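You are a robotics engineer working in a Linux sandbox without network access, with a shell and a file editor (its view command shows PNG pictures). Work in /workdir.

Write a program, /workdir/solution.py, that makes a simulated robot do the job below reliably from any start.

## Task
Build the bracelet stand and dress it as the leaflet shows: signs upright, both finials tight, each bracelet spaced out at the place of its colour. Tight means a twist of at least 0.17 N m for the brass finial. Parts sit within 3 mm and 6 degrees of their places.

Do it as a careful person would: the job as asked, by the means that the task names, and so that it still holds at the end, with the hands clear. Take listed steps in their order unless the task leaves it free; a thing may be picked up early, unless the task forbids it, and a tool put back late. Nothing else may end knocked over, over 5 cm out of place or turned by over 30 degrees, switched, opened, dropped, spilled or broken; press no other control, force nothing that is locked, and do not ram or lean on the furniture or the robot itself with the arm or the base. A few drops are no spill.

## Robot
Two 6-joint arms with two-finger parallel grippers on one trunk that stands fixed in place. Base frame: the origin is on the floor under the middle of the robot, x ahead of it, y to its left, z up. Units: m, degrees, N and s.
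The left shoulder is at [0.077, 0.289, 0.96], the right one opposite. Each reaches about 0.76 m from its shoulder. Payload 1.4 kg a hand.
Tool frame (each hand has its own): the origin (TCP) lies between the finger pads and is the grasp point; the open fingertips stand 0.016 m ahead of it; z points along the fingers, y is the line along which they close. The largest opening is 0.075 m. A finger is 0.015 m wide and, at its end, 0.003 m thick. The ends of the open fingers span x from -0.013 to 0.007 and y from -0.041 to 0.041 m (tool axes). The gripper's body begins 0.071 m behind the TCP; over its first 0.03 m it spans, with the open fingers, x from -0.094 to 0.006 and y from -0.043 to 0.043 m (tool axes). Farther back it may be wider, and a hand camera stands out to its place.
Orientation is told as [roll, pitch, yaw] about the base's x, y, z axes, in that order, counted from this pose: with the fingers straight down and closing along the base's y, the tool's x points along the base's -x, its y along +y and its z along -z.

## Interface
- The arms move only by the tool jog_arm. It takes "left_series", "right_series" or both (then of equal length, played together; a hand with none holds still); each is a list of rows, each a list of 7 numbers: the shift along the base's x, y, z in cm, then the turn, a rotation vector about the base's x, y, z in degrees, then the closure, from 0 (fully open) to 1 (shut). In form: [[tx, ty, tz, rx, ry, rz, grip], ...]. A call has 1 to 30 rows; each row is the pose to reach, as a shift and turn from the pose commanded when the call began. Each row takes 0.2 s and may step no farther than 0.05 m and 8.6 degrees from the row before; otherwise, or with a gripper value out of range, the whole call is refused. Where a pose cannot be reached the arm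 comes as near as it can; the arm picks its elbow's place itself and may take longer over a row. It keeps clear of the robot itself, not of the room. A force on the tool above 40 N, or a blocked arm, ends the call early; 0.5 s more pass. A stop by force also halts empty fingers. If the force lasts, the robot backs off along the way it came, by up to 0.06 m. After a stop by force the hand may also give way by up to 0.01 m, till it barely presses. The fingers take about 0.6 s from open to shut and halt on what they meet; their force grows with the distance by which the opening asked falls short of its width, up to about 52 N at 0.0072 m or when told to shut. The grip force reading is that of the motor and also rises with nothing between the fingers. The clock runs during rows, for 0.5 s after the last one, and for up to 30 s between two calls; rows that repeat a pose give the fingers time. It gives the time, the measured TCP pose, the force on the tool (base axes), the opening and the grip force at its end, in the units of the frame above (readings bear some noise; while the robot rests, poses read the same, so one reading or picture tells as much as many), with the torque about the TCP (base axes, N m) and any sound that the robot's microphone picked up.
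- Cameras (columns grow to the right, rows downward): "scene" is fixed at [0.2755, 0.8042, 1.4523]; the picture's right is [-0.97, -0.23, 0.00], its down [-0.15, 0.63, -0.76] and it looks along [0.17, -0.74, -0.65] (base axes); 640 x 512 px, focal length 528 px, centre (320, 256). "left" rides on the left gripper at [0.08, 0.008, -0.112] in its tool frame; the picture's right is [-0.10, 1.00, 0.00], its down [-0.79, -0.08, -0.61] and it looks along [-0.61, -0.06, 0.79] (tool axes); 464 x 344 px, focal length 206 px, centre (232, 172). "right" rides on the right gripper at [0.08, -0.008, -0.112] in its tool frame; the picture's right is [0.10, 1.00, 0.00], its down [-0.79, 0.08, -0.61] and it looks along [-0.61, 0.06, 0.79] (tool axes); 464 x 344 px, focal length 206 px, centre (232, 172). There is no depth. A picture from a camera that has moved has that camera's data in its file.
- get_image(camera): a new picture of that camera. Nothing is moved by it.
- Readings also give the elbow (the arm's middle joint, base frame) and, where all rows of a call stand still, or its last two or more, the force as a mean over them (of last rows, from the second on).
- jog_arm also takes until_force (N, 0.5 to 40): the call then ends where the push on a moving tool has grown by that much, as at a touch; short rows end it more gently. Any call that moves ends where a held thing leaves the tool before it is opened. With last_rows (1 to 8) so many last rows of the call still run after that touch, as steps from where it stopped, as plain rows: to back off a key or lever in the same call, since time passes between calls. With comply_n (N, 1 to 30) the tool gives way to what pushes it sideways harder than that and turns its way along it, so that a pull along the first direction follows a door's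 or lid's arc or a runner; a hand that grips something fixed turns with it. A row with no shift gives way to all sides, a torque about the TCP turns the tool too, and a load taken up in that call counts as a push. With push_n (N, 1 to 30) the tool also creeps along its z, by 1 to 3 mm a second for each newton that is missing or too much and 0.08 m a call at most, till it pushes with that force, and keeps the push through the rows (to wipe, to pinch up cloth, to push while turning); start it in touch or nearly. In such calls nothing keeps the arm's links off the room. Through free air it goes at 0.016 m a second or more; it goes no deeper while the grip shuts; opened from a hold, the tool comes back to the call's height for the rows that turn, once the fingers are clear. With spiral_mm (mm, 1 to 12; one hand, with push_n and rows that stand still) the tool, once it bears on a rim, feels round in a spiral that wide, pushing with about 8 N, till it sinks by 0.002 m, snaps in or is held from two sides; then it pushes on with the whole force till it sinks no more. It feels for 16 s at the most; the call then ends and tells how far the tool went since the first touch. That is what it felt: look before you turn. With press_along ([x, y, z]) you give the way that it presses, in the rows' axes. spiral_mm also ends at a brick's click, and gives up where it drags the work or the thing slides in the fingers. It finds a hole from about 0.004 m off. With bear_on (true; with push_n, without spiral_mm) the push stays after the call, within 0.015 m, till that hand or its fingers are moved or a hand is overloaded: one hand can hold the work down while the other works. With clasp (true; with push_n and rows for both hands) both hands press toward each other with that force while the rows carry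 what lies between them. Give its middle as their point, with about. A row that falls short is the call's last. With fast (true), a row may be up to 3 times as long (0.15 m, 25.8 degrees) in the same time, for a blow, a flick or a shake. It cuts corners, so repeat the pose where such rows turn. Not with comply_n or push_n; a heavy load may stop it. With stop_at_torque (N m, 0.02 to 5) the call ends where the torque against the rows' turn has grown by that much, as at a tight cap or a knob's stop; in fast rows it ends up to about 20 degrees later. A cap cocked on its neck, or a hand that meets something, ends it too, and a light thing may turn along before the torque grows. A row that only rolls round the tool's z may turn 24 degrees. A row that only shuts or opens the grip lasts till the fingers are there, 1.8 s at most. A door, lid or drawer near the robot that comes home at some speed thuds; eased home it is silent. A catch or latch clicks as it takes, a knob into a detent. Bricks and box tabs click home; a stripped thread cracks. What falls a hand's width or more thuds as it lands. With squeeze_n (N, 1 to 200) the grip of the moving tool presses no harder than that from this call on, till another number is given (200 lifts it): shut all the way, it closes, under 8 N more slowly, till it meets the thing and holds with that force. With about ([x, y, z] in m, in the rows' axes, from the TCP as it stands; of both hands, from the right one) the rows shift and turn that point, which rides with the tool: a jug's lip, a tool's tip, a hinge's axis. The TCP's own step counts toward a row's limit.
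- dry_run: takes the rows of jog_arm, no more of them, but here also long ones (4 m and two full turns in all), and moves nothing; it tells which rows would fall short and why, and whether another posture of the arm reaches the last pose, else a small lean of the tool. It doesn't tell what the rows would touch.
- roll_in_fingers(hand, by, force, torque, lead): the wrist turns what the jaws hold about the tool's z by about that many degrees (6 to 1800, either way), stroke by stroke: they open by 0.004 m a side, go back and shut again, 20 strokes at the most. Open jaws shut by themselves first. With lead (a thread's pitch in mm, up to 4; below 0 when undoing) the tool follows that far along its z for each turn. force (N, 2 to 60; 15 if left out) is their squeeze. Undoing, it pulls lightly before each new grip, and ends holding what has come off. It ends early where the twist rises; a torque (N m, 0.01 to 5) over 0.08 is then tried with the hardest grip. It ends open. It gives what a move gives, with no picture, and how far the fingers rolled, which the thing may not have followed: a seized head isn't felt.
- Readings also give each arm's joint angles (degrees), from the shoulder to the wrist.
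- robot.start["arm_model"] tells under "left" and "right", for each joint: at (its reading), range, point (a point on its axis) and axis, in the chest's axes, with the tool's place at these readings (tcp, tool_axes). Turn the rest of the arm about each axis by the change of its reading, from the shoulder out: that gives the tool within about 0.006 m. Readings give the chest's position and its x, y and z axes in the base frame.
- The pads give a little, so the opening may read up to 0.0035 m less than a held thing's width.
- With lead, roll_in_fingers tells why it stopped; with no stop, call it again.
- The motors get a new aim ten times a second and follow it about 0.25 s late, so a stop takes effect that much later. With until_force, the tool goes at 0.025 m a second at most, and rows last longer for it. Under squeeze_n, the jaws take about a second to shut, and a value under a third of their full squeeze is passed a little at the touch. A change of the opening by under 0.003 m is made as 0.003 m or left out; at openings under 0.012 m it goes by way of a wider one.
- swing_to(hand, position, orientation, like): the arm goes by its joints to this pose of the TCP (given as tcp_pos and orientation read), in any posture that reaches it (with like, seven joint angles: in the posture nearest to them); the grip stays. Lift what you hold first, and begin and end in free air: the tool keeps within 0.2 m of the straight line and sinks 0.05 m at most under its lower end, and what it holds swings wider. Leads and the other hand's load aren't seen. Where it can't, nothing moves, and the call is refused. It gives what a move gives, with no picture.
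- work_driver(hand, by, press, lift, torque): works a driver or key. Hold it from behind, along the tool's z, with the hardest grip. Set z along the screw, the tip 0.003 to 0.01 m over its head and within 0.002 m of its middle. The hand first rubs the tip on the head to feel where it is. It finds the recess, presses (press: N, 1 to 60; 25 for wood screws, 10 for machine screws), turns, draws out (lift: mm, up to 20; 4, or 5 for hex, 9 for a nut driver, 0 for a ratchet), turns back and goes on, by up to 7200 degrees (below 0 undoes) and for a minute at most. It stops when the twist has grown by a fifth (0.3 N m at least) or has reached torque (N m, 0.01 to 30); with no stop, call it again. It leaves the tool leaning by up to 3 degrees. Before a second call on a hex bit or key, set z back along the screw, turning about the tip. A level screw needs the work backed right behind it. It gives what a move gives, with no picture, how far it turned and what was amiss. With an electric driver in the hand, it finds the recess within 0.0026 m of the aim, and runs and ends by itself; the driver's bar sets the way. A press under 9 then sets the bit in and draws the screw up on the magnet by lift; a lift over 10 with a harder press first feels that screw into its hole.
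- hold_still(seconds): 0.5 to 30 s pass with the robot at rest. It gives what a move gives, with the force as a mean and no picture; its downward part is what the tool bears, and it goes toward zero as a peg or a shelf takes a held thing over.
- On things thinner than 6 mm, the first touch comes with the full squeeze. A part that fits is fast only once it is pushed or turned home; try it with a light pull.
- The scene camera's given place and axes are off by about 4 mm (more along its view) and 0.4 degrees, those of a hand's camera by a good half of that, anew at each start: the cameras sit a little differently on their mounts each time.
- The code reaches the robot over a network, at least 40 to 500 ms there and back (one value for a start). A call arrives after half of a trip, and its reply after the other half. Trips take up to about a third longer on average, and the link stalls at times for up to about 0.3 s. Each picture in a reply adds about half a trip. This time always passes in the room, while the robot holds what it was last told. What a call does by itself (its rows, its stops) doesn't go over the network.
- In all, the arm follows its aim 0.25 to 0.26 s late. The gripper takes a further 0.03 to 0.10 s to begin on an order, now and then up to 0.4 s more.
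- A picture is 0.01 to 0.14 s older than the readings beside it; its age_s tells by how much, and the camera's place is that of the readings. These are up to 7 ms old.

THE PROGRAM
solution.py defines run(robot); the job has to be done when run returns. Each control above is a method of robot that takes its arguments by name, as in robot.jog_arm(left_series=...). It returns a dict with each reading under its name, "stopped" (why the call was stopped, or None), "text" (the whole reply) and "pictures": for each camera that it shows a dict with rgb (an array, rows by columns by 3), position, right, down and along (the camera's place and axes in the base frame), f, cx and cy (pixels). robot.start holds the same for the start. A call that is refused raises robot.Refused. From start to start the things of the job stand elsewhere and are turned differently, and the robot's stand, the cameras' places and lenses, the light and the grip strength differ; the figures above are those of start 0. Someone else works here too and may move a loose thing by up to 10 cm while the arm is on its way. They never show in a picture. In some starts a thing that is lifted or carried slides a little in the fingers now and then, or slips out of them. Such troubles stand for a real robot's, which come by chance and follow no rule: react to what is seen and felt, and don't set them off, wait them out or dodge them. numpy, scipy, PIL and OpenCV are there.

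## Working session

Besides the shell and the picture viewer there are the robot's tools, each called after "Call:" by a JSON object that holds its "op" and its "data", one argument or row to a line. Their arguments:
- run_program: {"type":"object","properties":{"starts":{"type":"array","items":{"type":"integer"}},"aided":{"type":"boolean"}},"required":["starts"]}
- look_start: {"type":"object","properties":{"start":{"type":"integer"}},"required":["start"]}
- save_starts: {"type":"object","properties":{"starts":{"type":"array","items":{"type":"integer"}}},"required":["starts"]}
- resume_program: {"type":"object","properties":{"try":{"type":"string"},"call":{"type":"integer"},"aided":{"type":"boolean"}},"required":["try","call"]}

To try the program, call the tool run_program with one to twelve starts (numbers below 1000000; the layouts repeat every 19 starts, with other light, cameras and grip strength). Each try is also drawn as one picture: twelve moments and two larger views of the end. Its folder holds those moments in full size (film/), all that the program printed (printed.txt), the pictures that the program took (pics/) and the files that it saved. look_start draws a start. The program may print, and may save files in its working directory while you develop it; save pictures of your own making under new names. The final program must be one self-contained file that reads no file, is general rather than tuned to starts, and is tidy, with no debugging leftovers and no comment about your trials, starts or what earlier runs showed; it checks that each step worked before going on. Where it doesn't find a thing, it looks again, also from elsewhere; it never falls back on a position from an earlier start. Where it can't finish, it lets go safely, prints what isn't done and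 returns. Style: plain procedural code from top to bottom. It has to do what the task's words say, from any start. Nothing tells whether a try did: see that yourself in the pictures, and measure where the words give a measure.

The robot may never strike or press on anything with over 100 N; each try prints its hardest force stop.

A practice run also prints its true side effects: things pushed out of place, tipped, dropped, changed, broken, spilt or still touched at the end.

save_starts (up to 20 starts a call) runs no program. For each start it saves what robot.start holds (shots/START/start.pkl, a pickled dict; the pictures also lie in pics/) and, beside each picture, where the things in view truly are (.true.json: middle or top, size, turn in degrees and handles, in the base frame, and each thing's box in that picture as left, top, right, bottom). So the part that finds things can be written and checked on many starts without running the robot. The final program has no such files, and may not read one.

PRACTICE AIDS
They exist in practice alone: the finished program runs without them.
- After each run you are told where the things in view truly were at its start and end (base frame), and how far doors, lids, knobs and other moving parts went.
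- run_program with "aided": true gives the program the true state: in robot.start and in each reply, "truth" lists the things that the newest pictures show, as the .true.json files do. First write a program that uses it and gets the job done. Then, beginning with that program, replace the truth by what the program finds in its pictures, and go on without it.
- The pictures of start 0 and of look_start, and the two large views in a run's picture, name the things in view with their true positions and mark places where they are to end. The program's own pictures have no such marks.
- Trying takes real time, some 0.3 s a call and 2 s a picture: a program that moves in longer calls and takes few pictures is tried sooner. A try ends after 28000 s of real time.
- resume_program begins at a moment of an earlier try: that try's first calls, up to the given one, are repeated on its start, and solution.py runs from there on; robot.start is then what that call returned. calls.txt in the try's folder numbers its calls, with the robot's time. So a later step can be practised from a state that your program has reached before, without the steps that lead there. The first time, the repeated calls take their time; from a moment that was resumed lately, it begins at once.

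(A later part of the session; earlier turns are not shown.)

```bash
cd /workdir/dev; wc -l src/*; cat build.sh; cat src/p0_head.py src/p1_arm.py
```

```text
     5 src/p0_head.py
   154 src/p1_arm.py
   187 src/p2_shapes.py
   455 src/p3_vision.py
   139 src/p4_calib.py
   116 src/p5_room.py
   117 src/p6_move.py
   224 src/p7_look.py
   200 src/p8_plan.py
   300 src/p9_carry.py
   169 src/pa_base.py
   143 src/pb_fit.py
    93 src/pc_screw.py
   242 src/pd_job.py
  2544 total
#!/bin/bash
# usage: build.sh [dev main file] [state pickle]  -> solution.py
cd /workdir
if [ -n "$1" ]; then
  echo "import os,sys; PRE=('numpy' in sys.modules,os.environ.get('OPENBLAS_NUM_THREADS'),os.environ.get('OMP_NUM_THREADS')); os.environ['OPENBLAS_NUM_THREADS']=os.environ['OMP_NUM_THREADS']='1'" > solution.py
  cat dev/src/p*.py dev/hooks.py dev/$1 >> solution.py
else cat dev/src/p*.py > solution.py; fi
python -m py_compile solution.py && wc -l solution.py
import numpy as np
import cv2
from scipy.optimize import least_squares, linear_sum_assignment
from scipy.sparse.csgraph import dijkstra
from scipy.spatial.transform import Rotation
# ---------------------------------------------------------------- poses

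def rot(turn):
    """Rotation matrix (or matrices) of a rotation vector in degrees."""
    return Rotation.from_rotvec(np.asarray(turn, float), degrees=True).as_matrix()


def turn_of(R):
    return Rotation.from_matrix(R[..., :3, :3]).as_rotvec(degrees=True)


def pose(R=np.eye(3), p=(0, 0, 0)):
    R, p = np.asarray(R, float), np.asarray(p, float)
    T = np.zeros(np.broadcast_shapes(R.shape[:-2], p.shape[:-1]) + (4, 4))
    T[..., :3, :3], T[..., :3, 3], T[..., 3, 3] = R, p, 1
    return T


def shift(x=0.0, y=0.0, z=0.0):
    return pose(p=(x, y, z))


def spin(x=0.0, y=0.0, z=0.0):
    return pose(rot((x, y, z)))


def turns(axis, step):
    """Poses that go once round an axis in steps of that many degrees."""
    return pose(rot(np.arange(0, 360, step)[:, None] * np.eye(3)[axis]))


def nudge(step):
    """The pose of a shift (mm) and a turn (degrees) given as six numbers."""
    return pose(rot(step[..., 3:]), step[..., :3] / 1000)


def inv(T):
    R = np.swapaxes(T[..., :3, :3], -1, -2)
    return pose(R, -np.einsum("...ij,...j->...i", R, T[..., :3, 3]))


def put(T, points):
    """Points (n, 3) carried by a pose, or by each of many poses."""
    return np.asarray(points, float) @ np.swapaxes(T[..., :3, :3], -1, -2) + T[..., None, :3, 3]


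def moved(T, step):
    return pose(T[..., :3, :3], T[..., :3, 3] + step)


def turned(T, turn, about):
    R = rot(turn)
    return pose(R @ T[:3, :3], about + R @ (T[:3, 3] - about))


def blend(A, B, parts):
    """Poses at the given fractions of the straight way from A to B."""
    parts = np.asarray(parts, float)[:, None]
    return pose(rot(parts * turn_of(B @ inv(A))) @ A[:3, :3], A[:3, 3] + parts * (B[:3, 3] - A[:3, 3]))


def gap(A, B):
    """Distance and angle between two poses."""
    return (np.linalg.norm(A[..., :3, 3] - B[..., :3, 3], axis=-1),
            np.linalg.norm(turn_of(A @ inv(B)), axis=-1))


def yaw_of(T):
    return np.degrees(np.arctan2(T[1, 0], T[0, 0]))


def wrap(angle, period=360.0):
    return (angle + period / 2) % period - period / 2


def unit(v):
    return v / np.maximum(np.linalg.norm(v, axis=-1, keepdims=True), 1e-12)


def downward(heading=0.0, tilt=0.0, lean=0.0):
    """Tool with the fingers down, tilted toward its heading and leant about its own x."""
    return spin(z=heading) @ spin(y=180 - tilt) @ spin(x=lean)


# ---------------------------------------------------------------- kinematics

SIDE = {"left": 1.0, "right": -1.0}
OTHER = {"left": "right", "right": "left"}
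JOINT_RANGE = np.array([[-148, 173], [-88, 118], [2, 175], [-88, 88], [2, 178], [-118, 118]], float)
UPPER_ARM, FOREARM, FOREARM_BEND, WRIST = 0.264, 0.2522, 13.76, 0.074
HAND = np.array([0.044, 0.0, 0.1663])
FULL_OPEN = 0.075
CAMERA_MOUNT = {"left": pose(rot([-28.46, -31.36, 91.73]), [0.0795, 0.0079, -0.1127]),
                "right": pose(rot([-30.57, -27.70, 81.06]), [0.0795, -0.0081, -0.1118])}


def shoulder(hand):
    return np.array([0.06, 0.3 * SIDE[hand], 0.96])


def about_axis(axis, angle):
    c, s = np.cos(np.radians(angle)), np.sin(np.radians(angle))
    i, j = (axis + 1) % 3, (axis + 2) % 3
    R = np.zeros(np.shape(angle) + (3, 3))
    R[..., axis, axis], R[..., i, i], R[..., j, j], R[..., i, j], R[..., j, i] = 1, c, c, -s, s
    return R


def chain(hand, q):
    """Elbow, wrist pitch joint, wrist frame and tool pose for joint angles (..., 6)."""
    s, q = SIDE[hand], np.moveaxis(np.asarray(q, float), -1, 0)
    R = about_axis(2, -s * q[0])
    elbow = shoulder(hand) + 0.02 * R[..., 0] + UPPER_ARM * (R @ about_axis(1, q[1]))[..., 2]
    knuckle = elbow + FOREARM * (R @ about_axis(1, q[1] + q[2] - FOREARM_BEND))[..., 2]
    R = R @ about_axis(1, q[1] + q[2] + q[3])
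    wrist = pose(R, knuckle + WRIST * R[..., 2])
    R = R @ about_axis(0, -s * (q[4] - 90)) @ about_axis(2, -s * q[5])
    return elbow, knuckle, wrist, pose(R, wrist[..., :3, 3] + R @ HAND)


def forward(hand, q):
    return chain(hand, q)[3]


def inverse(hand, T):
    """Joint angles (elbow up) for tool poses; NaN where the arm is too short."""
    s = SIDE[hand]
    w = np.moveaxis(T[..., :3, 3] - T[..., :3, :3] @ HAND - shoulder(hand), -1, 0)
    heading = np.degrees(np.arctan2(w[1], w[0]))
    A = about_axis(2, -heading) @ T[..., :3, :3]
    pitch = np.arctan2(A[..., 0, 2], A[..., 2, 2]) % (2 * np.pi)
    swing = np.degrees(np.arcsin(np.clip(-A[..., 1, 2], -1, 1)))
    roll = np.degrees(np.arctan2(A[..., 1, 0], A[..., 1, 1]))
    r, z = np.hypot(w[0], w[1]) - 0.02 - WRIST * np.sin(pitch), w[2] - WRIST * np.cos(pitch)
    c = (r * r + z * z - UPPER_ARM ** 2 - FOREARM ** 2) / (2 * UPPER_ARM * FOREARM)
    bend = np.where(np.abs(c) <= 1, np.arccos(np.clip(c, -1, 1)), np.nan)
    lean = np.degrees(np.arctan2(r, z) - np.arctan2(FOREARM * np.sin(bend), UPPER_ARM + FOREARM * np.cos(bend)))
    elbow = np.degrees(bend) + FOREARM_BEND
    return np.stack([-s * heading, lean, elbow, np.degrees(pitch) - lean - elbow, 90 - s * swing, -s * roll], -1)


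def jacobian(hand, q):
    """Tool shift (m) and turn (rad) for each radian of each joint."""
    T = forward(hand, np.vstack([q, q + 0.01 * np.eye(6)]))
    return np.vstack([(T[1:, :3, 3] - T[0, :3, 3]).T, np.radians(turn_of(T[1:] @ inv(T[0]))).T]) / np.radians(0.01)


def weight_torque(hand, q):
    """Torque (N m) with which each joint holds the arm up."""
    steps = np.asarray(q)[..., None, :] + np.vstack([np.zeros(6), 0.01 * np.eye(6)])
    elbow, knuckle, wrist, tool = chain(hand, steps)
    body = put(tool, [[-0.044, 0, -0.11]])[..., 0, 2]
    height = 1.22 * elbow[..., 2] + 0.72 * knuckle[..., 2] + 0.64 * wrist[..., 2, 3] + 0.6 * body
    return 9.81 * (height[..., 1:] - height[..., :1]) / np.radians(0.01)
```

```bash
cd /workdir/dev; cat src/p2_shapes.py src/p3_vision.py
```

```text
# ---------------------------------------------------------------- shapes of the things (sizes in mm)

TABLE_Z = 0.74
# Materials: mean and spread of log red/green, log blue/green and log brightness, each relative to the table top.
MATERIALS = {
    "table": (0.01, -0.01, -0.15, 0.02, 0.035, 0.35),
    "walnut": (0.35, -0.21, -0.95, 0.045, 0.05, 0.35),
    "oak": (0.25, -0.35, -0.7, 0.06, 0.08, 0.4),
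    "brass": (0.27, -0.68, -0.9, 0.08, 0.22, 0.4),
    "velvet": (-0.03, 0.16, -1.05, 0.03, 0.045, 0.4),
    "grey": (0.02, 0.05, -0.9, 0.03, 0.04, 0.4),
    "pale": (0.0, 0.02, -0.3, 0.03, 0.04, 0.35),
    "paper": (-0.01, 0.1, 0.0, 0.03, 0.05, 0.3),
    "black": (0.08, 0.0, -2.1, 0.11, 0.1, 0.5),
    "red": (1.0, 0.0, -1.2, 0.25, 0.08, 0.35),
    "laced": (0.14, -0.22, -0.6, 0.07, 0.1, 0.45),
}
MATERIAL = {name: k for k, name in enumerate(MATERIALS)}
AXES = np.eye(3)


def spaced(half, step):
    n = int(np.ceil(2 * half / step))
    return (np.arange(n) + 0.5) * 2 * half / n - half


def block(size, centre, material, step=6):
    """A box as edge samples (point, direction, two face normals, outline only), skin samples, solid and opaque cores."""
    half, centre = np.array(size) / 2, np.array(centre, float)
    edges, skin = [], []
    for k in range(3):
        i, j = (k + 1) % 3, (k + 2) % 3
        for a in (-1, 1):
            for b in (-1, 1):
                corner = centre + a * half[i] * AXES[i] + b * half[j] * AXES[j]
                edges += [np.r_[corner + t * AXES[k], AXES[k], a * AXES[i], b * AXES[j], 0] for t in spaced(half[k], step)]
            skin += [np.r_[centre + a * half[k] * AXES[k] + u * AXES[i] + v * AXES[j], a * AXES[k], MATERIAL[material]]
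                     for u in spaced(half[i], step) for v in spaced(half[j], step)]
    return {"edges": edges, "skin": skin, "solids": [(pose(p=centre), half, -1)], "cores": [(pose(p=centre), half)]}


def drum(radius, length, centre, axis, material, cap=None, wall=None, step=6):
    """The same for a cylinder along one axis, or for a tube with that wall."""
    centre, along = np.array(centre, float), AXES[axis]
    ray = lambda a: np.cos(a) * AXES[(axis + 1) % 3] + np.sin(a) * AXES[(axis + 2) % 3]
    edges, skin = [], []
    for a in np.arange(32) * np.pi / 16:
        edges += [np.r_[centre + radius * ray(a) + t * along, along, ray(a - np.pi / 32), ray(a + np.pi / 32), 1]
                  for t in spaced(length / 2, 1.5 * step)]
    for r, out, paint in [(radius, 1, material)] + ([(radius - wall, -1, cap)] if wall else []):
        for a in spaced(np.pi, min(step / r, 0.4)):
            edges += [np.r_[centre + r * ray(a) + end * length / 2 * along, ray(a + np.pi / 2), end * along, out * ray(a), 0]
                      for end in (-1, 1)]
            skin += [np.r_[centre + r * ray(a) + t * along, out * ray(a), MATERIAL[paint]] for t in spaced(length / 2, step)]
    frame = lambda a, r: pose(np.array([ray(a), ray(a + np.pi / 2), along]).T, centre + r * ray(a))
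    if wall:
        solid = (frame(0, 0), np.array([wall, wall, length]) / 2, radius - wall / 2)
        cores = [(frame(a, solid[2]), np.array([wall - 1, radius / 2, length]) / 2) for a in np.arange(12) * np.pi / 6]
    else:
        skin += [np.r_[centre + r * ray(a) + end * length / 2 * along, end * along, MATERIAL[cap or material]]
                 for end in (-1, 1) for r in spaced(radius / 2, step) + radius / 2 for a in spaced(np.pi, step / r)]
        solid = (frame(0, 0), np.array([radius, radius, length / 2]), 0)
        cores = [(frame(a, 0), solid[1] * [0.69, 0.69, 1]) for a in (0, np.pi / 4)]
    return {"edges": edges, "skin": skin, "solids": [solid], "cores": cores}


def mouth(size, centre, up, material, step=4):
    """The rim of a rectangular hole in a level face, and what is seen in it."""
    half, centre, normal = np.array(size) / 2, np.array(centre, float), up * AXES[2]
    edges = [np.r_[centre + a * half[1 - k] * AXES[1 - k] + t * AXES[k], AXES[k], normal, normal, 0]
             for k in (0, 1) for a in (-1, 1) for t in spaced(half[k], step)]
    skin = [np.r_[centre + [u, v, 0], normal, MATERIAL[material]]
            for u in spaced(half[0], step) for v in spaced(half[1], step)] if material else []
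    return {"edges": edges, "skin": skin, "solids": [], "cores": [], "holes": [(pose(p=centre), np.r_[half, 1], -1)]}


def patch(piece):
    """Only the colour of a piece."""
    return {**piece, "edges": [], "solids": [], "cores": []}


def distance_to(solids, points):
    """Signed distance from points to the nearest solid: a box, or a cylinder or tube with that middle radius."""
    frames, halves, middles = solids
    local = put(inv(frames), points)
    across = np.abs(np.hypot(local[..., :1], local[..., 1:2]) - middles[:, None, None]) * [1, 0]
    over = np.abs(np.where(middles[:, None, None] < 0, local, np.concatenate([across, local[..., 2:]], -1))) - halves[:, None]
    return (np.linalg.norm(np.maximum(over, 0), axis=-1) + np.minimum(over.max(-1), 0)).min(0)


def stacked(rows):
    """Rows of a pose and sizes in mm as one array for each column, in m."""
    frames, *sizes = map(np.array, zip(*rows))
    return pose(frames[:, :3, :3], frames[:, :3, 3] / 1000), *[size / 1000 for size in sizes]


def shape(*pieces):
    """Join pieces; skin that lies in a hole or against another piece is dropped."""
    order, skin = np.random.default_rng(0).permutation, []
    for piece in pieces:
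        others = [solid for other in pieces if other is not piece for solid in other["solids"] + other.get("holes", [])]
        own = np.reshape(piece["skin"], (-1, 7))
        skin += list(own[distance_to(stacked(others), own[:, :3] / 1000) > 0.0001] if others else own)
    edges, skin = order([row for piece in pieces for row in piece["edges"]]), order(skin)
    edges[:, :3] /= 1000
    skin[:, :3] /= 1000
    frames, cores = stacked([core for piece in pieces for core in piece["cores"]])
    return {"edges": edges, "skin": skin, "frames": frames, "cores": cores - 0.0003,
            "solids": stacked([solid for piece in pieces for solid in piece["solids"]]),
            "radius": np.linalg.norm(edges[:, :3], axis=1).max(), "middle": pose(p=(edges[:, :3].min(0) + edges[:, :3].max(0)) / 2)}


def finger_shape():
    """The outline of the open fingers as their camera sees it."""
    corners = np.array([[-41.6, 2, -23.3], [-26.2, 0.5, -8.1], [-9.7, 0.6, 14.9], [4.8, 0, 15], [4.8, 2.9, 15.4],
                        [4.8, 7.8, -11.6], [4.8, 15.1, -29.1], [4.8, 21.2, -43.8]]) + [0, 500 * FULL_OPEN, 0]
    edges = [np.r_[((a + b) / 2 + t * unit(b - a)) / 1000, unit(b - a), [0.6, 0, -0.8] * 2, 0]
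             for line in (corners, corners * [1, -1, 1]) for a, b in zip(line, line[1:])
             for t in spaced(np.linalg.norm(b - a) / 2, 3)]
    return {"edges": np.array(edges), "frames": np.zeros((0, 4, 4)), "cores": np.zeros((0, 3))}


def post_shape(shaft):
    return shape(block((20, 20, shaft), (0, 0, shaft / 2), "oak"), block((14, 14, TENON), (0, 0, shaft + TENON / 2), "oak"),
                 drum(2.4, STUD, (0, 0, shaft + TENON + STUD / 2), 2, "brass", step=4))


def sign_shape(material):
    return shape(block((4, 54, 54), (0, 0, 0), material, 5))


TENON, STUD, HUB = 44, 12, 46
SHAFT = {"short post": 71, "tall post": 156}
SOCKET_X = {"short post": -30, "tall post": 66}
SLOT_X, SLOT_Y = -86, {"cream sign": 64, "black sign": 0, "red sign": -64}
POCKET_X = (-72, -24, 24, 72)
SHAPES = {
    "base": shape(block((208, 204, 28), (0, 0, -14), "walnut", 8),
                  *[mouth((21, 21), (x, 0, 0), 1, "black") for x in SOCKET_X.values()],
                  *[mouth((5.2, 55.4), (SLOT_X, y, 0), 1, "black", 7) for y in SLOT_Y.values()]),
    "stand": shape(block((208, 204, 28), (0, 0, -14), "walnut", 50), block((6, 184, 34), (SLOT_X, 0, 17), "pale", 50),
                   *[block((66, 250, SHAFT[post] + 36), (x, 0, SHAFT[post] / 2 + 18), "velvet", 50) for post, x in SOCKET_X.items()]),
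    "slab": shape(block((206, 206, 28), (0, 0, -14), "walnut", 8)),
    "bar": shape(block((36, HUB, HUB), (0, 0, 0), "oak"), *[mouth((15, 15), (0, 0, 23 * up), up, None) for up in (-1, 1)],
                 *[drum(22, 107, (71.5 * end, 0, 0), 0, "velvet", "brass", step=8) for end in (-1, 1)]),
    "short post": post_shape(SHAFT["short post"]),
    "tall post": post_shape(SHAFT["tall post"]),
    "collar": shape(*[block((40, 9, 9), (0, 15.5 * end, 0), "brass", 4) for end in (-1, 1)],
                    *[block((9, 40, 9), (15.5 * end, 0, 0), "brass", 4) for end in (-1, 1)]),
    "finial": shape(drum(12, 14.5, (0, 0, -3.75), 2, "brass", step=4), drum(8, 5, (0, 0, 6), 2, "brass", step=4),
                    mouth((5, 5), (0, 0, -11), -1, "black", 2)),
    "cream sign": sign_shape("pale"),
    "black sign": sign_shape("black"),
    "red sign": sign_shape("red"),
    "bracelet": shape(drum(31.7, 19.5, (0, 0, 0), 0, "laced", "black", wall=2.4)),
    "tray": shape(block((210, 72, 16), (0, 0, 0), "grey", 8), *[mouth((26, 54), (x, 0, 8), 1, "grey", 8) for x in POCKET_X]),
    "rack": shape(block((104, 72, 22), (0, 0, 0), "pale")),
    "holder": shape(block((44, 94, 30), (0, 0, 0), "pale")),
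    "leaflet": shape(block((3, 420, 310), (0, 0, 155), "paper", 50), patch(block((3.4, 420, 10), (0, 0, 6), "paper", 8)),
                     patch(block((3, 420, 20), (0, 0, -15), "table", 10)),
                     {**block((200, 430, 315), (103, 0, 157), "paper", 200), "edges": [], "skin": []}),
    "trunk": shape(block((370, 910, 36), (-20, 0, 839), "black", 50), block((90, 90, 900), (-100, 0, 1200), "black", 90)),
    "guard": shape(block((370, 910, 57), (-20, 0, 828.5), "black", 400)),
    "low clutter": shape(block((900, 1600, 75), (600, 0, 37), "table", 400)),
    "high clutter": shape(block((900, 1600, 75), (600, 0, 37), "table", 400), block((700, 1600, 215), (720, 0, 107), "table", 400),
                          block((300, 1600, 270), (870, 0, 135), "table", 400)),
    "fingers": finger_shape(),
}
# The ways in which each kind lies on the table, and the turn after which it looks the same.
POST_RESTS = {"upright": (shift(z=0.006), 90), "standing": (shift(), 90), "lying": (shift(z=0.01) @ spin(y=90), 360)}
SIGN_RESTS = {"upright": (shift(z=0.033), 180), "lying": (shift(z=0.002) @ spin(y=90), 360)}
RESTS = {
    "base": {"upright": (shift(z=0.028), 360)},
    "slab": {"upright": (shift(z=0.028), 90)},
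    "bar": {"upright": (shift(z=0.023), 180), "lying": (shift(z=0.023) @ spin(x=90), 180)},
    "short post": POST_RESTS, "tall post": POST_RESTS,
    "collar": {"upright": (shift(z=0.0045), 90), "on edge": (shift(z=0.02) @ spin(y=90), 180)},
    "finial": {"upright": (shift(z=0.011), 1), "lying": (shift(z=0.012) @ spin(y=90), 360),
               "upturned": (shift(z=0.011) @ spin(y=180), 1)},
    "cream sign": SIGN_RESTS, "black sign": SIGN_RESTS, "red sign": SIGN_RESTS,
    "bracelet": {"upright": (shift(z=0.035), 180), "lying": (shift(z=0.01) @ spin(y=90), 1)},
    "tray": {"upright": (shift(z=0.008), 180)},
    "leaflet": {"upright": (spin(y=31), 90)},
}


# ---------------------------------------------------------------- pictures

def colour_tables():
    """For each colour bin: how much likelier each material is than the background, and which dye it shows."""
    bins = np.stack(np.meshgrid(*[low + (np.arange(n) + 0.5) * step for low, step, n in COLOUR_BINS], indexing="ij"), -1)
    bins, model = bins.reshape(-1, 1, 3), np.array(list(MATERIALS.values()))
    spread = np.sqrt(model[:, 3:] ** 2 + (np.array([0.015, 0.02, 0]) * (0.7 - np.minimum(bins[..., 2:], 0))) ** 2)
    likely = np.exp(-0.5 * (((bins - model[:, :3]) / spread) ** 2).sum(-1)) / spread.prod(-1) + 1
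    verdicts = np.clip(np.log(2 * likely / (likely.mean(1) + likely[:, 0])[:, None]) / 1.5, -1, 1)
    walnut, oak, paper, laced = [verdicts[:, MATERIAL[name]] for name in ("walnut", "oak", "paper", "laced")]
    tints, rays = bins[:, 0, :2] - LACE, np.array(list(HUES.values())) - LACE
    dyes = (unit(tints) @ unit(rays).T > 0.95) & ((np.linalg.norm(tints, axis=1) > 0.3) & (np.maximum(walnut, oak) < 0.3))[:, None]
    laced[:] = np.max([2 * dyes.any(1) - 1, laced, 0.5 * paper], 0)
    return verdicts.astype(np.float32), dyes


LACE = (0.12, -0.17)
HUES = {"teal": (-1.0, 0.08), "blue": (-0.4, 0.6), "purple": (0.43, 0.55), "red": (0.85, -0.02),
        "orange": (0.75, -0.52), "yellow": (0.22, -1.1), "green": (-0.6, -0.6)}
COLOUR_BINS = [(-1.0, 0.025, 104), (-1.5, 0.03, 84), (-3.0, 0.25, 14)]
COLOUR_TABLE, DYE_TABLE = colour_tables()


def project(picture, X):
    return X[..., :2] / np.maximum(X[..., 2:], 1e-3) * picture["f"] + picture["centre"]


def in_sight(picture, X, pixels):
    """Whether points fall on a part of the picture that the gripper leaves free, and their places in it."""
    rows, columns = picture["free"].shape
    u = np.clip(pixels[..., 0] + 0.5, 0, columns - 1).astype(np.int32)
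    v = np.clip(pixels[..., 1] + 0.5, 0, rows - 1).astype(np.int32)
    place = v * columns + u
    return picture["free"].ravel()[place] & (X[..., 2] > 0.02), place


def gripper_pieces(width):
    """Corners of convex pieces (tool frame) that cover the fingers and the gripper's body."""
    tip = np.array([[5, 0, 15], [-10, 0, 15], [5, 3, 15], [5, 8, -12], [-26, 0, -8], [5, 0, -30]]) / 1000
    root = np.array([[5, 8, -12], [5, 24, -50], [5, 0, -60], [5, 14, -70], [-26, 0, -8], [-48, 0, -29], [-92, 0, -48]]) / 1000
    body = np.array([[x, y, z] for x, z in ((7, -64), (7, -95), (-94, -50), (-94, -95)) for y in (-44, 44)]) / 1000
    return [(piece + [0, width / 2, 0]) * [1, side, 1] for piece in (tip, root) for side in (-1, 1)] + [body]


def develop(shot, hand, mount, width, way):
    """A picture made ready for fitting: colour bins, edge directions and the part that the gripper leaves free."""
    seen_from = pose(Rotation.from_matrix(np.array([shot["right"], shot["down"], shot["along"]]).T).as_matrix(), shot["position"])
    smooth = cv2.GaussianBlur(shot["rgb"].astype(np.float32), (0, 0), 0.6)
    picture = {"hand": hand, "q": inverse(hand, seen_from @ inv(CAMERA_MOUNT[hand])), "way": way, "width": width,
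               "smooth": np.round(smooth).astype(np.uint8), "f": shot["f"], "centre": np.array([shot["cx"], shot["cy"]]) - 0.5}
    free = np.zeros(smooth.shape[:2], np.uint8)
    free[3:-3, 3:-3] = 1
    for piece in gripper_pieces(width):
        outline = cv2.convexHull(np.round(project(picture, put(inv(mount), piece))).astype(np.int32))
        cv2.fillPoly(free, [outline], 0)
        cv2.polylines(free, [outline], True, 0, 5)
    picture["free"] = free > 0
    shade = np.log(smooth + 12)
    du, dv = cv2.Sobel(shade, cv2.CV_32F, 1, 0) / 8, cv2.Sobel(shade, cv2.CV_32F, 0, 1) / 8
    uu, vv, uv = [cv2.GaussianBlur(product.sum(-1), (0, 0), 1.3) for product in (du * du, dv * dv, du * dv)]
    picture["grain"] = np.float16(np.stack([uu - vv, 2 * uv], -1) / (uu + vv + 0.004)[..., None]).reshape(-1, 2)
< truncated lines 251-372 >
...mal * offset[:, None], "normal": normal, "which": seen,
            "weight": np.clip((strength - 0.04) / 0.2, 0, 1) * np.where(outline[seen], 1, 0.4), "outline": outline[seen]}


def refine(kind, start, views, spread, reach=4, axes=None, guess=None):
    """Fit a shape's pose to the edges in the views. The pose may leave the start by the spread (3 mm, 3 degrees)
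    in the given axes. Gives the pose, the share of outline found, its number of samples and the fit's information."""
    axes = pose(p=start[:3, 3]) if axes is None else axes
    stiffness = np.diag((np.array(spread, float) * np.repeat([0.001, np.pi / 180], 3)) ** -2.0)
    T, reaches = start if guess is None else guess, [reach * 0.62 ** k for k in range(8) if reach * 0.62 ** k > 2.2] + [2, 2]
    for reach in reaches:
        traces = [(view, trace(view, kind, T, reach)) for view in views]
        traces = [(view, found) for view, found in traces if found]
        if not traces:
            return start, 0.0, 0, np.zeros((6, 6))
        scale = max(0.35 * reach - 0.1, 0.6)
        for _ in range(3):
            information, pull, misses = np.zeros((6, 6)), np.zeros(6), []
            for view, found in traces:
                camera = inv(view["eye"]) @ axes
                local = put(inv(axes) @ T, found["points"])
                X, normal = put(camera, local), found["normal"]
                miss = ((found["pixels"] - project(view["picture"], X)) * normal).sum(1)
                slope = np.c_[normal, -(normal * X[:, :2]).sum(1) / X[:, 2]] * view["picture"]["f"] / X[:, 2:] @ camera[:3, :3]
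                J = np.c_[slope, np.cross(local, slope)]
                weight = found["weight"] / (1 + (miss / scale) ** 2) ** 2 / (2 * scale) ** 2
                information += J.T @ (J * weight[:, None])
                pull += J.T @ (weight * miss)
                misses.append(((np.abs(miss) < 1) & (found["weight"] > 0.1))[found["outline"]])
            off = inv(axes) @ T @ inv(start) @ axes
            step = np.linalg.solve(information + stiffness, pull - stiffness @ np.r_[off[:3, 3], np.radians(turn_of(off))])
            T = axes @ pose(rot(np.degrees(step[3:])), step[:3]) @ inv(axes) @ T
    hits = np.concatenate(misses)
    return T, hits.sum() / (len(hits) + 3), len(hits), information


# ---------------------------------------------------------------- finding things on the table

CELL = 0.004
SHARES_ROOM = [{"bracelet", "tray"}, {"short post", "tall post", "holder"}, {"cream sign", "black sign", "red sign", "rack"}]
TABLE = np.array([[0.1, -0.8], [1.0, 0.8]])


def on_table(points, margin):
    return ((points[..., :2] >= TABLE[0] + margin) & (points[..., :2] <= TABLE[1] - margin)).all(-1)


def chart(views, low, high):
    """A grid over part of the table, for which the views' verdicts on each material are gathered height by height."""
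    return {"views": views, "low": np.array(low), "size": np.ceil((np.array(high) - low) / CELL).astype(int), "layers": {}}


def layer(grid, level):
    if level not in grid["layers"]:
        x, y = np.meshgrid(*[grid["low"][k] + CELL * np.arange(grid["size"][k]) for k in (0, 1)], indexing="ij")
        points = np.stack([x.ravel(), y.ravel(), np.full(x.size, TABLE_Z + 2 * CELL * level)], -1)
        total, weights = np.zeros((x.size, len(MATERIALS)), np.float32), np.full(x.size, 1, np.float32)
        for view in grid["views"]:
            X = put(inv(view["eye"]), points)
            seen, place = in_sight(view["picture"], X, project(view["picture"], X))
            seen = np.nonzero(seen & (view["depth"][place] > X[:, 2] - 0.01))[0]
            weight = (np.maximum((X[seen] ** 2).sum(1), 0.09) ** -1.5).astype(np.float32) / 3
            total[seen] += weight[:, None] * COLOUR_TABLE[view["picture"]["bins"][place[seen]]]
            weights[seen] += weight
        grid["layers"][level] = (total / weights[:, None]).T.reshape(-1, *x.shape).copy()
    return grid["layers"][level]


def yaws_for(kind, rest):
    period = RESTS[kind][rest][1]
    return spaced(period / 2, np.clip(0.35 / SHAPES[kind]["radius"], 5, 15))


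def hunches(kind, rest, grid, count):
    """The poses on the grid, lying in one way, whose colours fit best."""
    resting, skin = RESTS[kind][rest][0], SHAPES[kind]["skin"]
    best, best_yaw = np.full(grid["size"], -1.0), np.zeros(grid["size"])
    for yaw in yaws_for(kind, rest):
        T = spin(z=yaw) @ resting
        shown = skin[skin[:, 3:6] @ T[:3, :3].T @ [-0.5, 0, 0.85] > 0.2][:48]
        score = np.zeros(grid["size"], np.float32)
        for (x, y, z), material in zip(put(T, shown[:, :3]) / CELL, shown[:, 6].astype(int)):
            score += np.roll(layer(grid, round(z / 2))[material], (-round(x), -round(y)), (0, 1)) / len(shown)
        best_yaw[score > best], best = yaw, np.maximum(best, score)
    cells = np.argwhere((best >= cv2.dilate(best, np.ones((3, 3)))) & (best > -0.3))
    cells = cells[np.argsort(-best[tuple(cells.T)])]
    cells = cells[on_table(grid["low"] + CELL * cells, 0.0)][:count]
    places = np.c_[grid["low"] + CELL * cells, np.full(len(cells), TABLE_Z)]
    return pose(rot(best_yaw[tuple(cells.T)][:, None] * AXES[2]), places) @ resting


def scatter(T, spread, count, axes=None):
    """Poses strewn about a pose by the spread (3 mm, 3 degrees) in the given axes; the first is the pose itself."""
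    steps = np.random.default_rng(1).normal(size=(count, 6)) * spread * (np.arange(count) > 0)[:, None]
    axes = pose(p=T[:3, 3]) if axes is None else axes
    return axes @ nudge(steps) @ inv(axes) @ T


def best_views(views, T, count=5):
    """The views that show a place from nearest and with least in the way."""
    merits = []
    for view in views:
        X = put(inv(view["eye"]), T[:3, 3] + CORNERS * 0.02)
        seen, place = in_sight(view["picture"], X, project(view["picture"], X))
        merits.append((seen & (view["depth"][place] > X[:, 2] - 0.03)).mean() / np.linalg.norm(X[0]) ** 2)
    return [views[k] for k in np.argsort(merits)[::-1][:count] if merits[k] > 0]


def settle_on(kind, T, views, spread):
    """Search about a pose, then fit the edges. Gives the pose and its merit."""
    for part in (1, 0.4):
        poses = scatter(T, part * np.array(spread), 120)
        T = poses[np.argmax(sum(likeness(kind, poses, views, 60)))]
    T, found, _, _ = refine(kind, T, views, np.maximum(spread, 0.3), 3)
    colour, edge = likeness(kind, T[None], views, 200)
    return T, float(found + colour[0] + 2 * edge[0]) / 4


def closeness(kind, T, views):
    """How closely clear edges and the right colours lie where a thing at this pose would show them (up to 1).
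    Edges that run across the picture count as much as those that run up it."""
    marks, counts = np.zeros(2), np.ones(2)
    for view in views:
        if found := trace(view, kind, T, 2):
            miss = ((found["pixels"] - project(view["picture"], put(inv(view["eye"]) @ T, found["points"]))) * found["normal"]).sum(1)
            shares = found["outline"][:, None] * found["normal"] ** 2
            marks, counts = marks + (np.sqrt(found["weight"]) * np.exp(-(miss / 0.7) ** 2)) @ shares, counts + shares.sum(0)
    return float(0.75 * (marks / counts).mean() + 0.25 * likeness(kind, T[None], views, 200)[0][0])


def track(kind, start, views, spread, axes=None):
    """Fit a thing that is seen from near by: where it should be, unless a pose about there fits clearly better."""
    poses = scatter(start, spread, 400, axes)
    guesses = [start, start, *poses[np.argsort(-sum(likeness(kind, poses, views, 60)))[:3]]]
    fits = [refine(kind, start, views, spread, reach, axes, guess)[0] for guess, reach in zip(guesses, (3, 8, 5, 5, 5))]
    merits = np.array([closeness(kind, T, views) for T in fits])
    best = np.argmax(merits + [0.08, 0, 0, 0, 0])
    return fits[best], merits[best]


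def riders(name):
    """The parts that go along when a thing is moved."""
    return [other for other, thing in THINGS.items() if thing["state"] == "placed" and name == "base"]


def is_vacant(kind, poses):
    """Whether a thing could be at each pose, given those that are known."""
    mates = [other for group in SHARES_ROOM if kind in group for other in group - {kind}]
    skip = [name for name, thing in THINGS.items() if thing["kind"] in mates or thing["state"] in ("held", "guessed")] + riders(kind)
    centres = np.array([thing["pose"][:3, 3] for name, thing in THINGS.items() if name not in skip])
    apart = np.linalg.norm(poses[..., None, :3, 3] - centres, axis=-1).min(-1)
    return (thing_room(kind, poses, ["table", *skip]) > -0.005) & (apart > min(0.02, SHAPES[kind]["radius"]) * (1 + 4 * (kind == "tray")))


def try_poses(kind, rest, poses, scores, views, tries):
    """Fit the most promising of these poses. Gives (merit, rest, pose) for each."""
    radius, found, taken = SHAPES[kind]["radius"], [], []
    slack, turn = max(4, 40 * radius), np.clip(0.25 / radius, 2.5, 10)
    spread = [slack, slack, 2 if rest == "upright" and kind not in ("tray", "base", "finial", "collar") else 0, 0, 0, turn]
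    poses = poses[np.argsort(-scores)[:200]]
    for T in poses[is_vacant(kind, poses)]:
        if len(taken) < tries and all(gap(T, other)[0] > 0.0045 * slack for other in taken):
            taken.append(T)
            T, merit = settle_on(kind, T, best_views(views, T), spread)
            found.append((merit, rest, T))
    return found


def set_down(thing):
    """Put a thing at the height at which it rests; a bracelet stands higher in a tray than on the table."""
    T, height = thing["pose"], RESTS[thing["kind"]][thing["rest"]][0][2, 3]
    if (thing["kind"], thing["rest"]) == ("bracelet", "upright"):
        trays = [put(inv(tray["pose"]), [T[:3, 3]])[0, :2] for tray in THINGS.values() if tray["kind"] == "tray"]
        height = 0.038 if any((np.abs(place) < [0.1, 0.03]).all() for place in trays) else 0.0325
    thing["pose"] = moved(T, (TABLE_Z + height - T[2, 3]) * AXES[2])


def find(kind, views, rests, tries=6):
    """Likely poses of a kind of thing anywhere on the table."""
    grid, found = chart(views, TABLE[0] - 0.05, TABLE[1]), []
    for rest in rests:
        poses = hunches(kind, rest, grid, 200)
        found += try_poses(kind, rest, poses, sum(likeness(kind, poses, views, 60)), views, tries)
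    return found


def floor_at(places):
    """The height of what a thing would lie on at each place."""
    heights = np.full(len(places), TABLE_Z)
    for thing in THINGS.values():
        if thing["kind"] in ("base", "tray", "rack", "holder") and thing["state"] != "guessed":
            half = SHAPES[thing["kind"]]["solids"][1][0]
            over = (np.abs(put(inv(thing["pose"]), places)[:, :2]) < half[:2]).all(1)
            heights[over] = (thing["pose"] @ SHAPES[thing["kind"]]["middle"])[2, 3] + half[2]
    return heights


def search(kind, views, rests, centre, reach):
    """The same near one place, also on top of other things, by trying every pose there."""
    steps, found = spaced(reach, max(0.005, 0.06 * SHAPES[kind]["radius"])), []
    places = np.array([[centre[0] + x, centre[1] + y, TABLE_Z] for x in steps for y in steps if np.hypot(x, y) <= reach])
    places = np.unique(np.vstack([places, np.c_[places[:, :2], floor_at(places)]]), axis=0)
    near = best_views(views, pose(p=centre), 4)
    for rest in rests:
        resting = RESTS[kind][rest][0]
        resting = moved(resting, (resting @ SHAPES[kind]["middle"])[:3, 3] * [-1, -1, 0])
        poses = np.vstack([moved(spin(z=yaw) @ resting, places) for yaw in yaws_for(kind, rest)])
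        found += try_poses(kind, rest, poses, sum(likeness(kind, poses, near, 30)), views, 3)
    return found


def middle_of(kind, T):
    return (T @ SHAPES[kind]["middle"])[..., :3, 3]


def fit_freely(kind, T, views):
    """Search widely about a pose, for a thing that leans on another. Gives the pose and its merit."""
    turn = np.clip(0.9 / SHAPES[kind]["radius"], 7, 28)
    for part in (1, 1, 0.6, 0.35):
        poses = scatter(T, part * np.array([9, 9, 7, turn, turn, turn]), 500, pose(spin(z=100 * part)[:3, :3], middle_of(kind, T)))
        T = poses[np.argmax(sum(likeness(kind, poses, views, 60)))]
    return settle_on(kind, T, views, [2, 2, 2, turn / 5, turn / 5, turn / 5])


def print_up(T, views):
    """A sign's pose, turned in its plane so that its print lies in the upper half."""
    y, z = np.meshgrid(spaced(0.023, 0.001), spaced(0.023, 0.001))
    points, toward = np.c_[np.zeros(y.size), y.ravel(), z.ravel()], np.zeros(3)
    for view in views:
        X = put(inv(view["eye"]) @ T, points)
        seen, place = in_sight(view["picture"], X, project(view["picture"], X))
        shade = tints_of(view["picture"], place)[:, 2].reshape(y.shape)
        detail = np.abs(shade - cv2.GaussianBlur(shade, (0, 0), 2.5)).ravel()
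        toward += (detail - detail.mean()) @ points * (seen & (view["depth"][place] > X[:, 2] - 0.004)).mean() ** 4
    return T @ max(turns(0, 90), key=lambda turn: turn[:3, 2] @ toward)


def hues_of(T, views):
    """For a bracelet, the share of its outside that shows each colour; white is the lack of any."""
    skin, dyes = SHAPES["bracelet"]["skin"], [np.zeros((20, len(HUES)))]
    skin = skin[skin[:, 6] == MATERIAL["laced"]]
    for view in best_views(views, T, 8):
        camera = inv(view["eye"]) @ T
        X = put(camera, skin[:, :3])
        seen, place = in_sight(view["picture"], X, project(view["picture"], X))
        seen &= (view["depth"][place] > X[:, 2] - 0.006) & ((unit(X) * (skin[:, 3:6] @ camera[:3, :3].T)).sum(1) < -0.2)
        dyes.append(DYE_TABLE[view["picture"]["bins"][place[seen]]])
    shares = np.sqrt(np.vstack(dyes).mean(0))
    return dict(zip([*HUES, "white"], [*shares, 0.45 - shares.max()]))


def find_table(grid):
    """Note the stretch that the table top covers."""
    bare = cv2.morphologyEx((layer(grid, 0)[MATERIAL["table"]] > 0.15).astype(np.uint8), cv2.MORPH_OPEN, np.ones((3, 3)))
    x, y = [grid["low"][k] + CELL * np.arange(grid["size"][k]) for k in (0, 1)]
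    near = x[np.argmax(bare[:, np.abs(y) < 0.55].mean(1) > 0.12)]
    across = y[bare[(x > near) & (x < near + 0.4)].mean(0) > 0.3]
    TABLE[:] = [[near, across.min(initial=-0.5)], [near + 0.65, across.max(initial=0.5)]]


def odd_spots(views):
    """Places on the table where something lies that isn't known, the oddest first."""
    grid = chart(views, TABLE[0] + 0.008, TABLE[1] - 0.02)
    odd = cv2.GaussianBlur(np.maximum(0.2 - layer(grid, 0)[MATERIAL["table"]], 0), (0, 0), 4)
    cells, spots = np.argwhere(odd > -1)[np.argsort(-odd.ravel())[:np.count_nonzero(odd > 0.1)]], []
    places = np.c_[grid["low"] + CELL * cells, np.full(len(cells), TABLE_Z + 0.02)]
    places = places[room_round(places[:, None], 0.0, ["table", "unknown"]) > 0.01] if len(cells) else places
    while len(places):
        spots.append(places[0])
        places = places[np.linalg.norm(places - places[0], axis=1) > 0.05]
    return spots
```

```bash
cd /workdir/dev; sed -n 60,190p src/p3_vision.py
```

```text
    shade = np.log(smooth + 12)
    du, dv = cv2.Sobel(shade, cv2.CV_32F, 1, 0) / 8, cv2.Sobel(shade, cv2.CV_32F, 0, 1) / 8
    uu, vv, uv = [cv2.GaussianBlur(product.sum(-1), (0, 0), 1.3) for product in (du * du, dv * dv, du * dv)]
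    picture["grain"] = np.float16(np.stack([uu - vv, 2 * uv], -1) / (uu + vv + 0.004)[..., None]).reshape(-1, 2)
    return picture


def tints_of(picture, places=slice(None)):
    """Log red/green, log blue/green and log brightness of pixels."""
    shade = np.log(picture["smooth"].reshape(-1, 3)[places] + np.float32(12))
    return shade @ np.float32([[1, 0, 1 / 3], [-1, -1, 1 / 3], [0, 1, 1 / 3]])


def table_pixels(picture, eye):
    """Tints of the pixels that look at the stretch of table in front of the robot."""
    x, y = np.meshgrid(np.arange(0.3, 0.72, 0.01), np.arange(-0.5, 0.6, 0.01))
    X = put(inv(eye), np.stack([x.ravel(), y.ravel(), np.full(x.size, TABLE_Z)], -1))
    seen, place = in_sight(picture, X, project(picture, X))
    return tints_of(picture, place[seen])


def balance(picture, eye, cast):
    """Refer the colours to those of the table top, and bin them."""
    tints = table_pixels(picture, eye)
    tints = tints[np.abs(tints[:, :2] - cast[:2]).max(1) < 0.06]
    level = np.percentile(tints[:, 2], 75) if len(tints) > 150 else cast[2]
    tints = (tints_of(picture) - np.float32([cast[0], cast[1], level])).T
    index = [np.clip((tint - low) / step, 0, n - 1).astype(int) for tint, (low, step, n) in zip(tints, COLOUR_BINS)]
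    picture["bins"] = np.ravel_multi_index(index, [n for _, _, n in COLOUR_BINS]).astype(np.int32)


# ---------------------------------------------------------------- fitting shapes to pictures

def first_hit(eye, ways, frames, halves):
    """How far along each way from the eye it meets each box, in lengths of that way."""
    back = inv(frames)
    start, ways = put(back, [eye]), ways @ np.swapaxes(back[:, :3, :3], 1, 2) + 1e-12
    a, b = (-halves[:, None] - start) / ways, (halves[:, None] - start) / ways
    enter, leave = np.minimum(a, b).max(-1), np.maximum(a, b).min(-1)
    return np.where((enter < leave) & (enter > 0), enter, np.inf)


def view_of(picture, eye, covers=()):
    """A picture with its camera's pose, and the depth at which known things (kind, pose) cover it."""
    view = {"picture": picture, "eye": eye, "depth": np.full(picture["free"].size, 9, np.float16)}
    for kind, T in covers:
        cover(view, kind, T)
    return view


def cover(view, kind, T):
    picture = view["picture"]
    depth = view["depth"].reshape(picture["free"].shape)
    for frame, half in zip(inv(view["eye"]) @ T @ SHAPES[kind]["frames"], SHAPES[kind]["cores"] + 0.001):
        corners = put(frame, CORNERS * half)
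        pixels = np.clip(project(picture, corners), 0, depth.shape[::-1])
        (u0, v0), (u1, v1) = pixels.min(0).astype(int), np.ceil(pixels.max(0)).astype(int)
        if corners[:, 2].max() > 0 and u1 > u0 and v1 > v0:
            flat = (np.stack(np.meshgrid(np.arange(u0, u1, 2), np.arange(v0, v1, 2)), -1) + 0.5 - picture["centre"]) / picture["f"]
            hits = first_hit(np.zeros(3), np.insert(flat.reshape(-1, 2), 2, 1, 1), frame[None], half[None]).reshape(flat.shape[:2])
            depth[v0:v1, u0:u1] = np.minimum(depth[v0:v1, u0:u1], hits.repeat(2, 0).repeat(2, 1)[:v1 - v0, :u1 - u0])


def edges_in_view(view, T, edges):
    """Pixels and normals of edge samples at poses T in the camera, and which are outlines or creases in sight."""
    picture = view["picture"]
    X, turn = put(T, edges[:, :3]), np.swapaxes(T[..., :3, :3], -1, -2)
    eye = inv(T)[..., None, :3, 3]
    sight = unit(edges[:, :3] - eye)
    a, b = (sight * edges[:, 6:9]).sum(-1), (sight * edges[:, 9:12]).sum(-1)
    pixels, along = project(picture, X), edges[:, 3:6] @ turn
    normal = unit((along[..., :2] * X[..., 2:] - X[..., :2] * along[..., 2:])[..., ::-1] * [1, -1])
    seen, place = in_sight(picture, X, pixels)
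    seen &= view["depth"][place] > X[..., 2] - 0.004
    outline = seen & np.where(edges[:, 12] > 0, a * b < 0, (np.minimum(a, b) < -0.1) & ((a * b < 0) | (a == b)))
    crease = seen & ~outline & (edges[:, 12] == 0) & (np.maximum(a, b) < 0)
    return pixels, normal, place, outline, crease


def likeness(kind, poses, views, samples=120):
    """How well a shape at each pose fits the colours and edges of the views (-1 to 1), and how much of it is seen."""
    skin, edges = SHAPES[kind]["skin"][:samples], SHAPES[kind]["edges"][:2 * samples]
    sums = np.zeros((4, len(poses)))
    for view in views:
        picture, cameras = view["picture"], inv(view["eye"]) @ poses
        ahead = np.nonzero(cameras[:, 2, 3] > 0.3 * np.linalg.norm(cameras[:, :3, 3], axis=1))[0]
        for some in np.array_split(ahead, len(ahead) // 1000 + 1):
            T = cameras[some]
            X = put(T, skin[:, :3])
            seen, place = in_sight(picture, X, project(picture, X))
            facing = -(unit(X) * (skin[:, 3:6] @ np.swapaxes(T[:, :3, :3], 1, 2))).sum(-1)
            near = 1 / np.maximum(np.linalg.norm(T[:, :3, 3], axis=1), 0.3) ** 2
            weight = seen * np.maximum(facing, 0) * (view["depth"][place] > X[..., 2] - 0.004)
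            sums[0, some] += near * (weight * COLOUR_TABLE[picture["bins"][place], skin[:, 6].astype(int)]).sum(1)
            sums[1, some] += near * weight.sum(1)
            _, normal, place, outline, _ = edges_in_view(view, T, edges)
            grain = picture["grain"][place]
            agree = grain[..., 0] * (normal[..., 0] ** 2 - normal[..., 1] ** 2) + grain[..., 1] * 2 * normal.prod(-1)
            sums[2, some] += near * (outline * agree).sum(1)
            sums[3, some] += near * outline.sum(1)
    doubt = 0.25 * len(skin)
    return sums[0] / (sums[1] + doubt), sums[2] / (sums[3] + doubt)


def trace(view, kind, T, reach):
    """Look across each visible edge sample for the nearest clear edge in the picture."""
    picture, form = view["picture"], SHAPES[kind]
    edges = form["edges"]
    pixels, normal, _, outline, crease = edges_in_view(view, inv(view["eye"]) @ T, edges)
    seen = np.nonzero(outline | crease & (reach < 4))[0]
    eye = (inv(T) @ view["eye"])[:3, 3]
    seen = seen[(first_hit(eye, edges[seen, :3] - eye, form["frames"], form["cores"]) > 0.995).all(0)]
    if not len(seen):
        return None
    pixels, normal, steps = pixels[seen], normal[seen], np.arange(-reach - 1, reach + 1.01, 0.5)
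    profile = np.float32(0)
    for aside in (-1.2, 0, 1.2):
        where = (pixels[:, None] + normal[:, None] * steps[:, None] + aside * normal[:, None, ::-1] * [1, -1]).astype(np.float32)
        profile = profile + cv2.remap(picture["smooth"], where[..., 0], where[..., 1], cv2.INTER_LINEAR, borderMode=cv2.BORDER_REPLICATE) / 3
    slope = np.linalg.norm(profile[:, 2:] - profile[:, :-2], axis=-1)
    before, peak, after, steps = slope[:, :-2], slope[:, 1:-1], slope[:, 2:], steps[2:-2]
    strength = peak / (profile[:, 2:-2].mean(-1) + 25) * ((peak >= before) & (peak >= after))
    best = (np.sqrt(strength) * np.exp(-0.5 * (steps / (0.8 * reach)) ** 2)).argmax(1)
    a, b, c, strength = [array[np.arange(len(best)), best] for array in (before, peak, after, strength)]
    offset = steps[best] + 0.5 * np.clip(0.5 * (a - c) / (a - 2 * b + c - 1e-6), -0.5, 0.5)
    return {"points": edges[seen, :3], "pixels": pixels + normal * offset[:, None], "normal": normal, "which": seen,
            "weight": np.clip((strength - 0.04) / 0.2, 0, 1) * np.where(outline[seen], 1, 0.4), "outline": outline[seen]}


def refine(kind, start, views, spread, reach=4, axes=None, guess=None):
    """Fit a shape's pose to the edges in the views. The pose may leave the start by the spread (3 mm, 3 degrees)
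```

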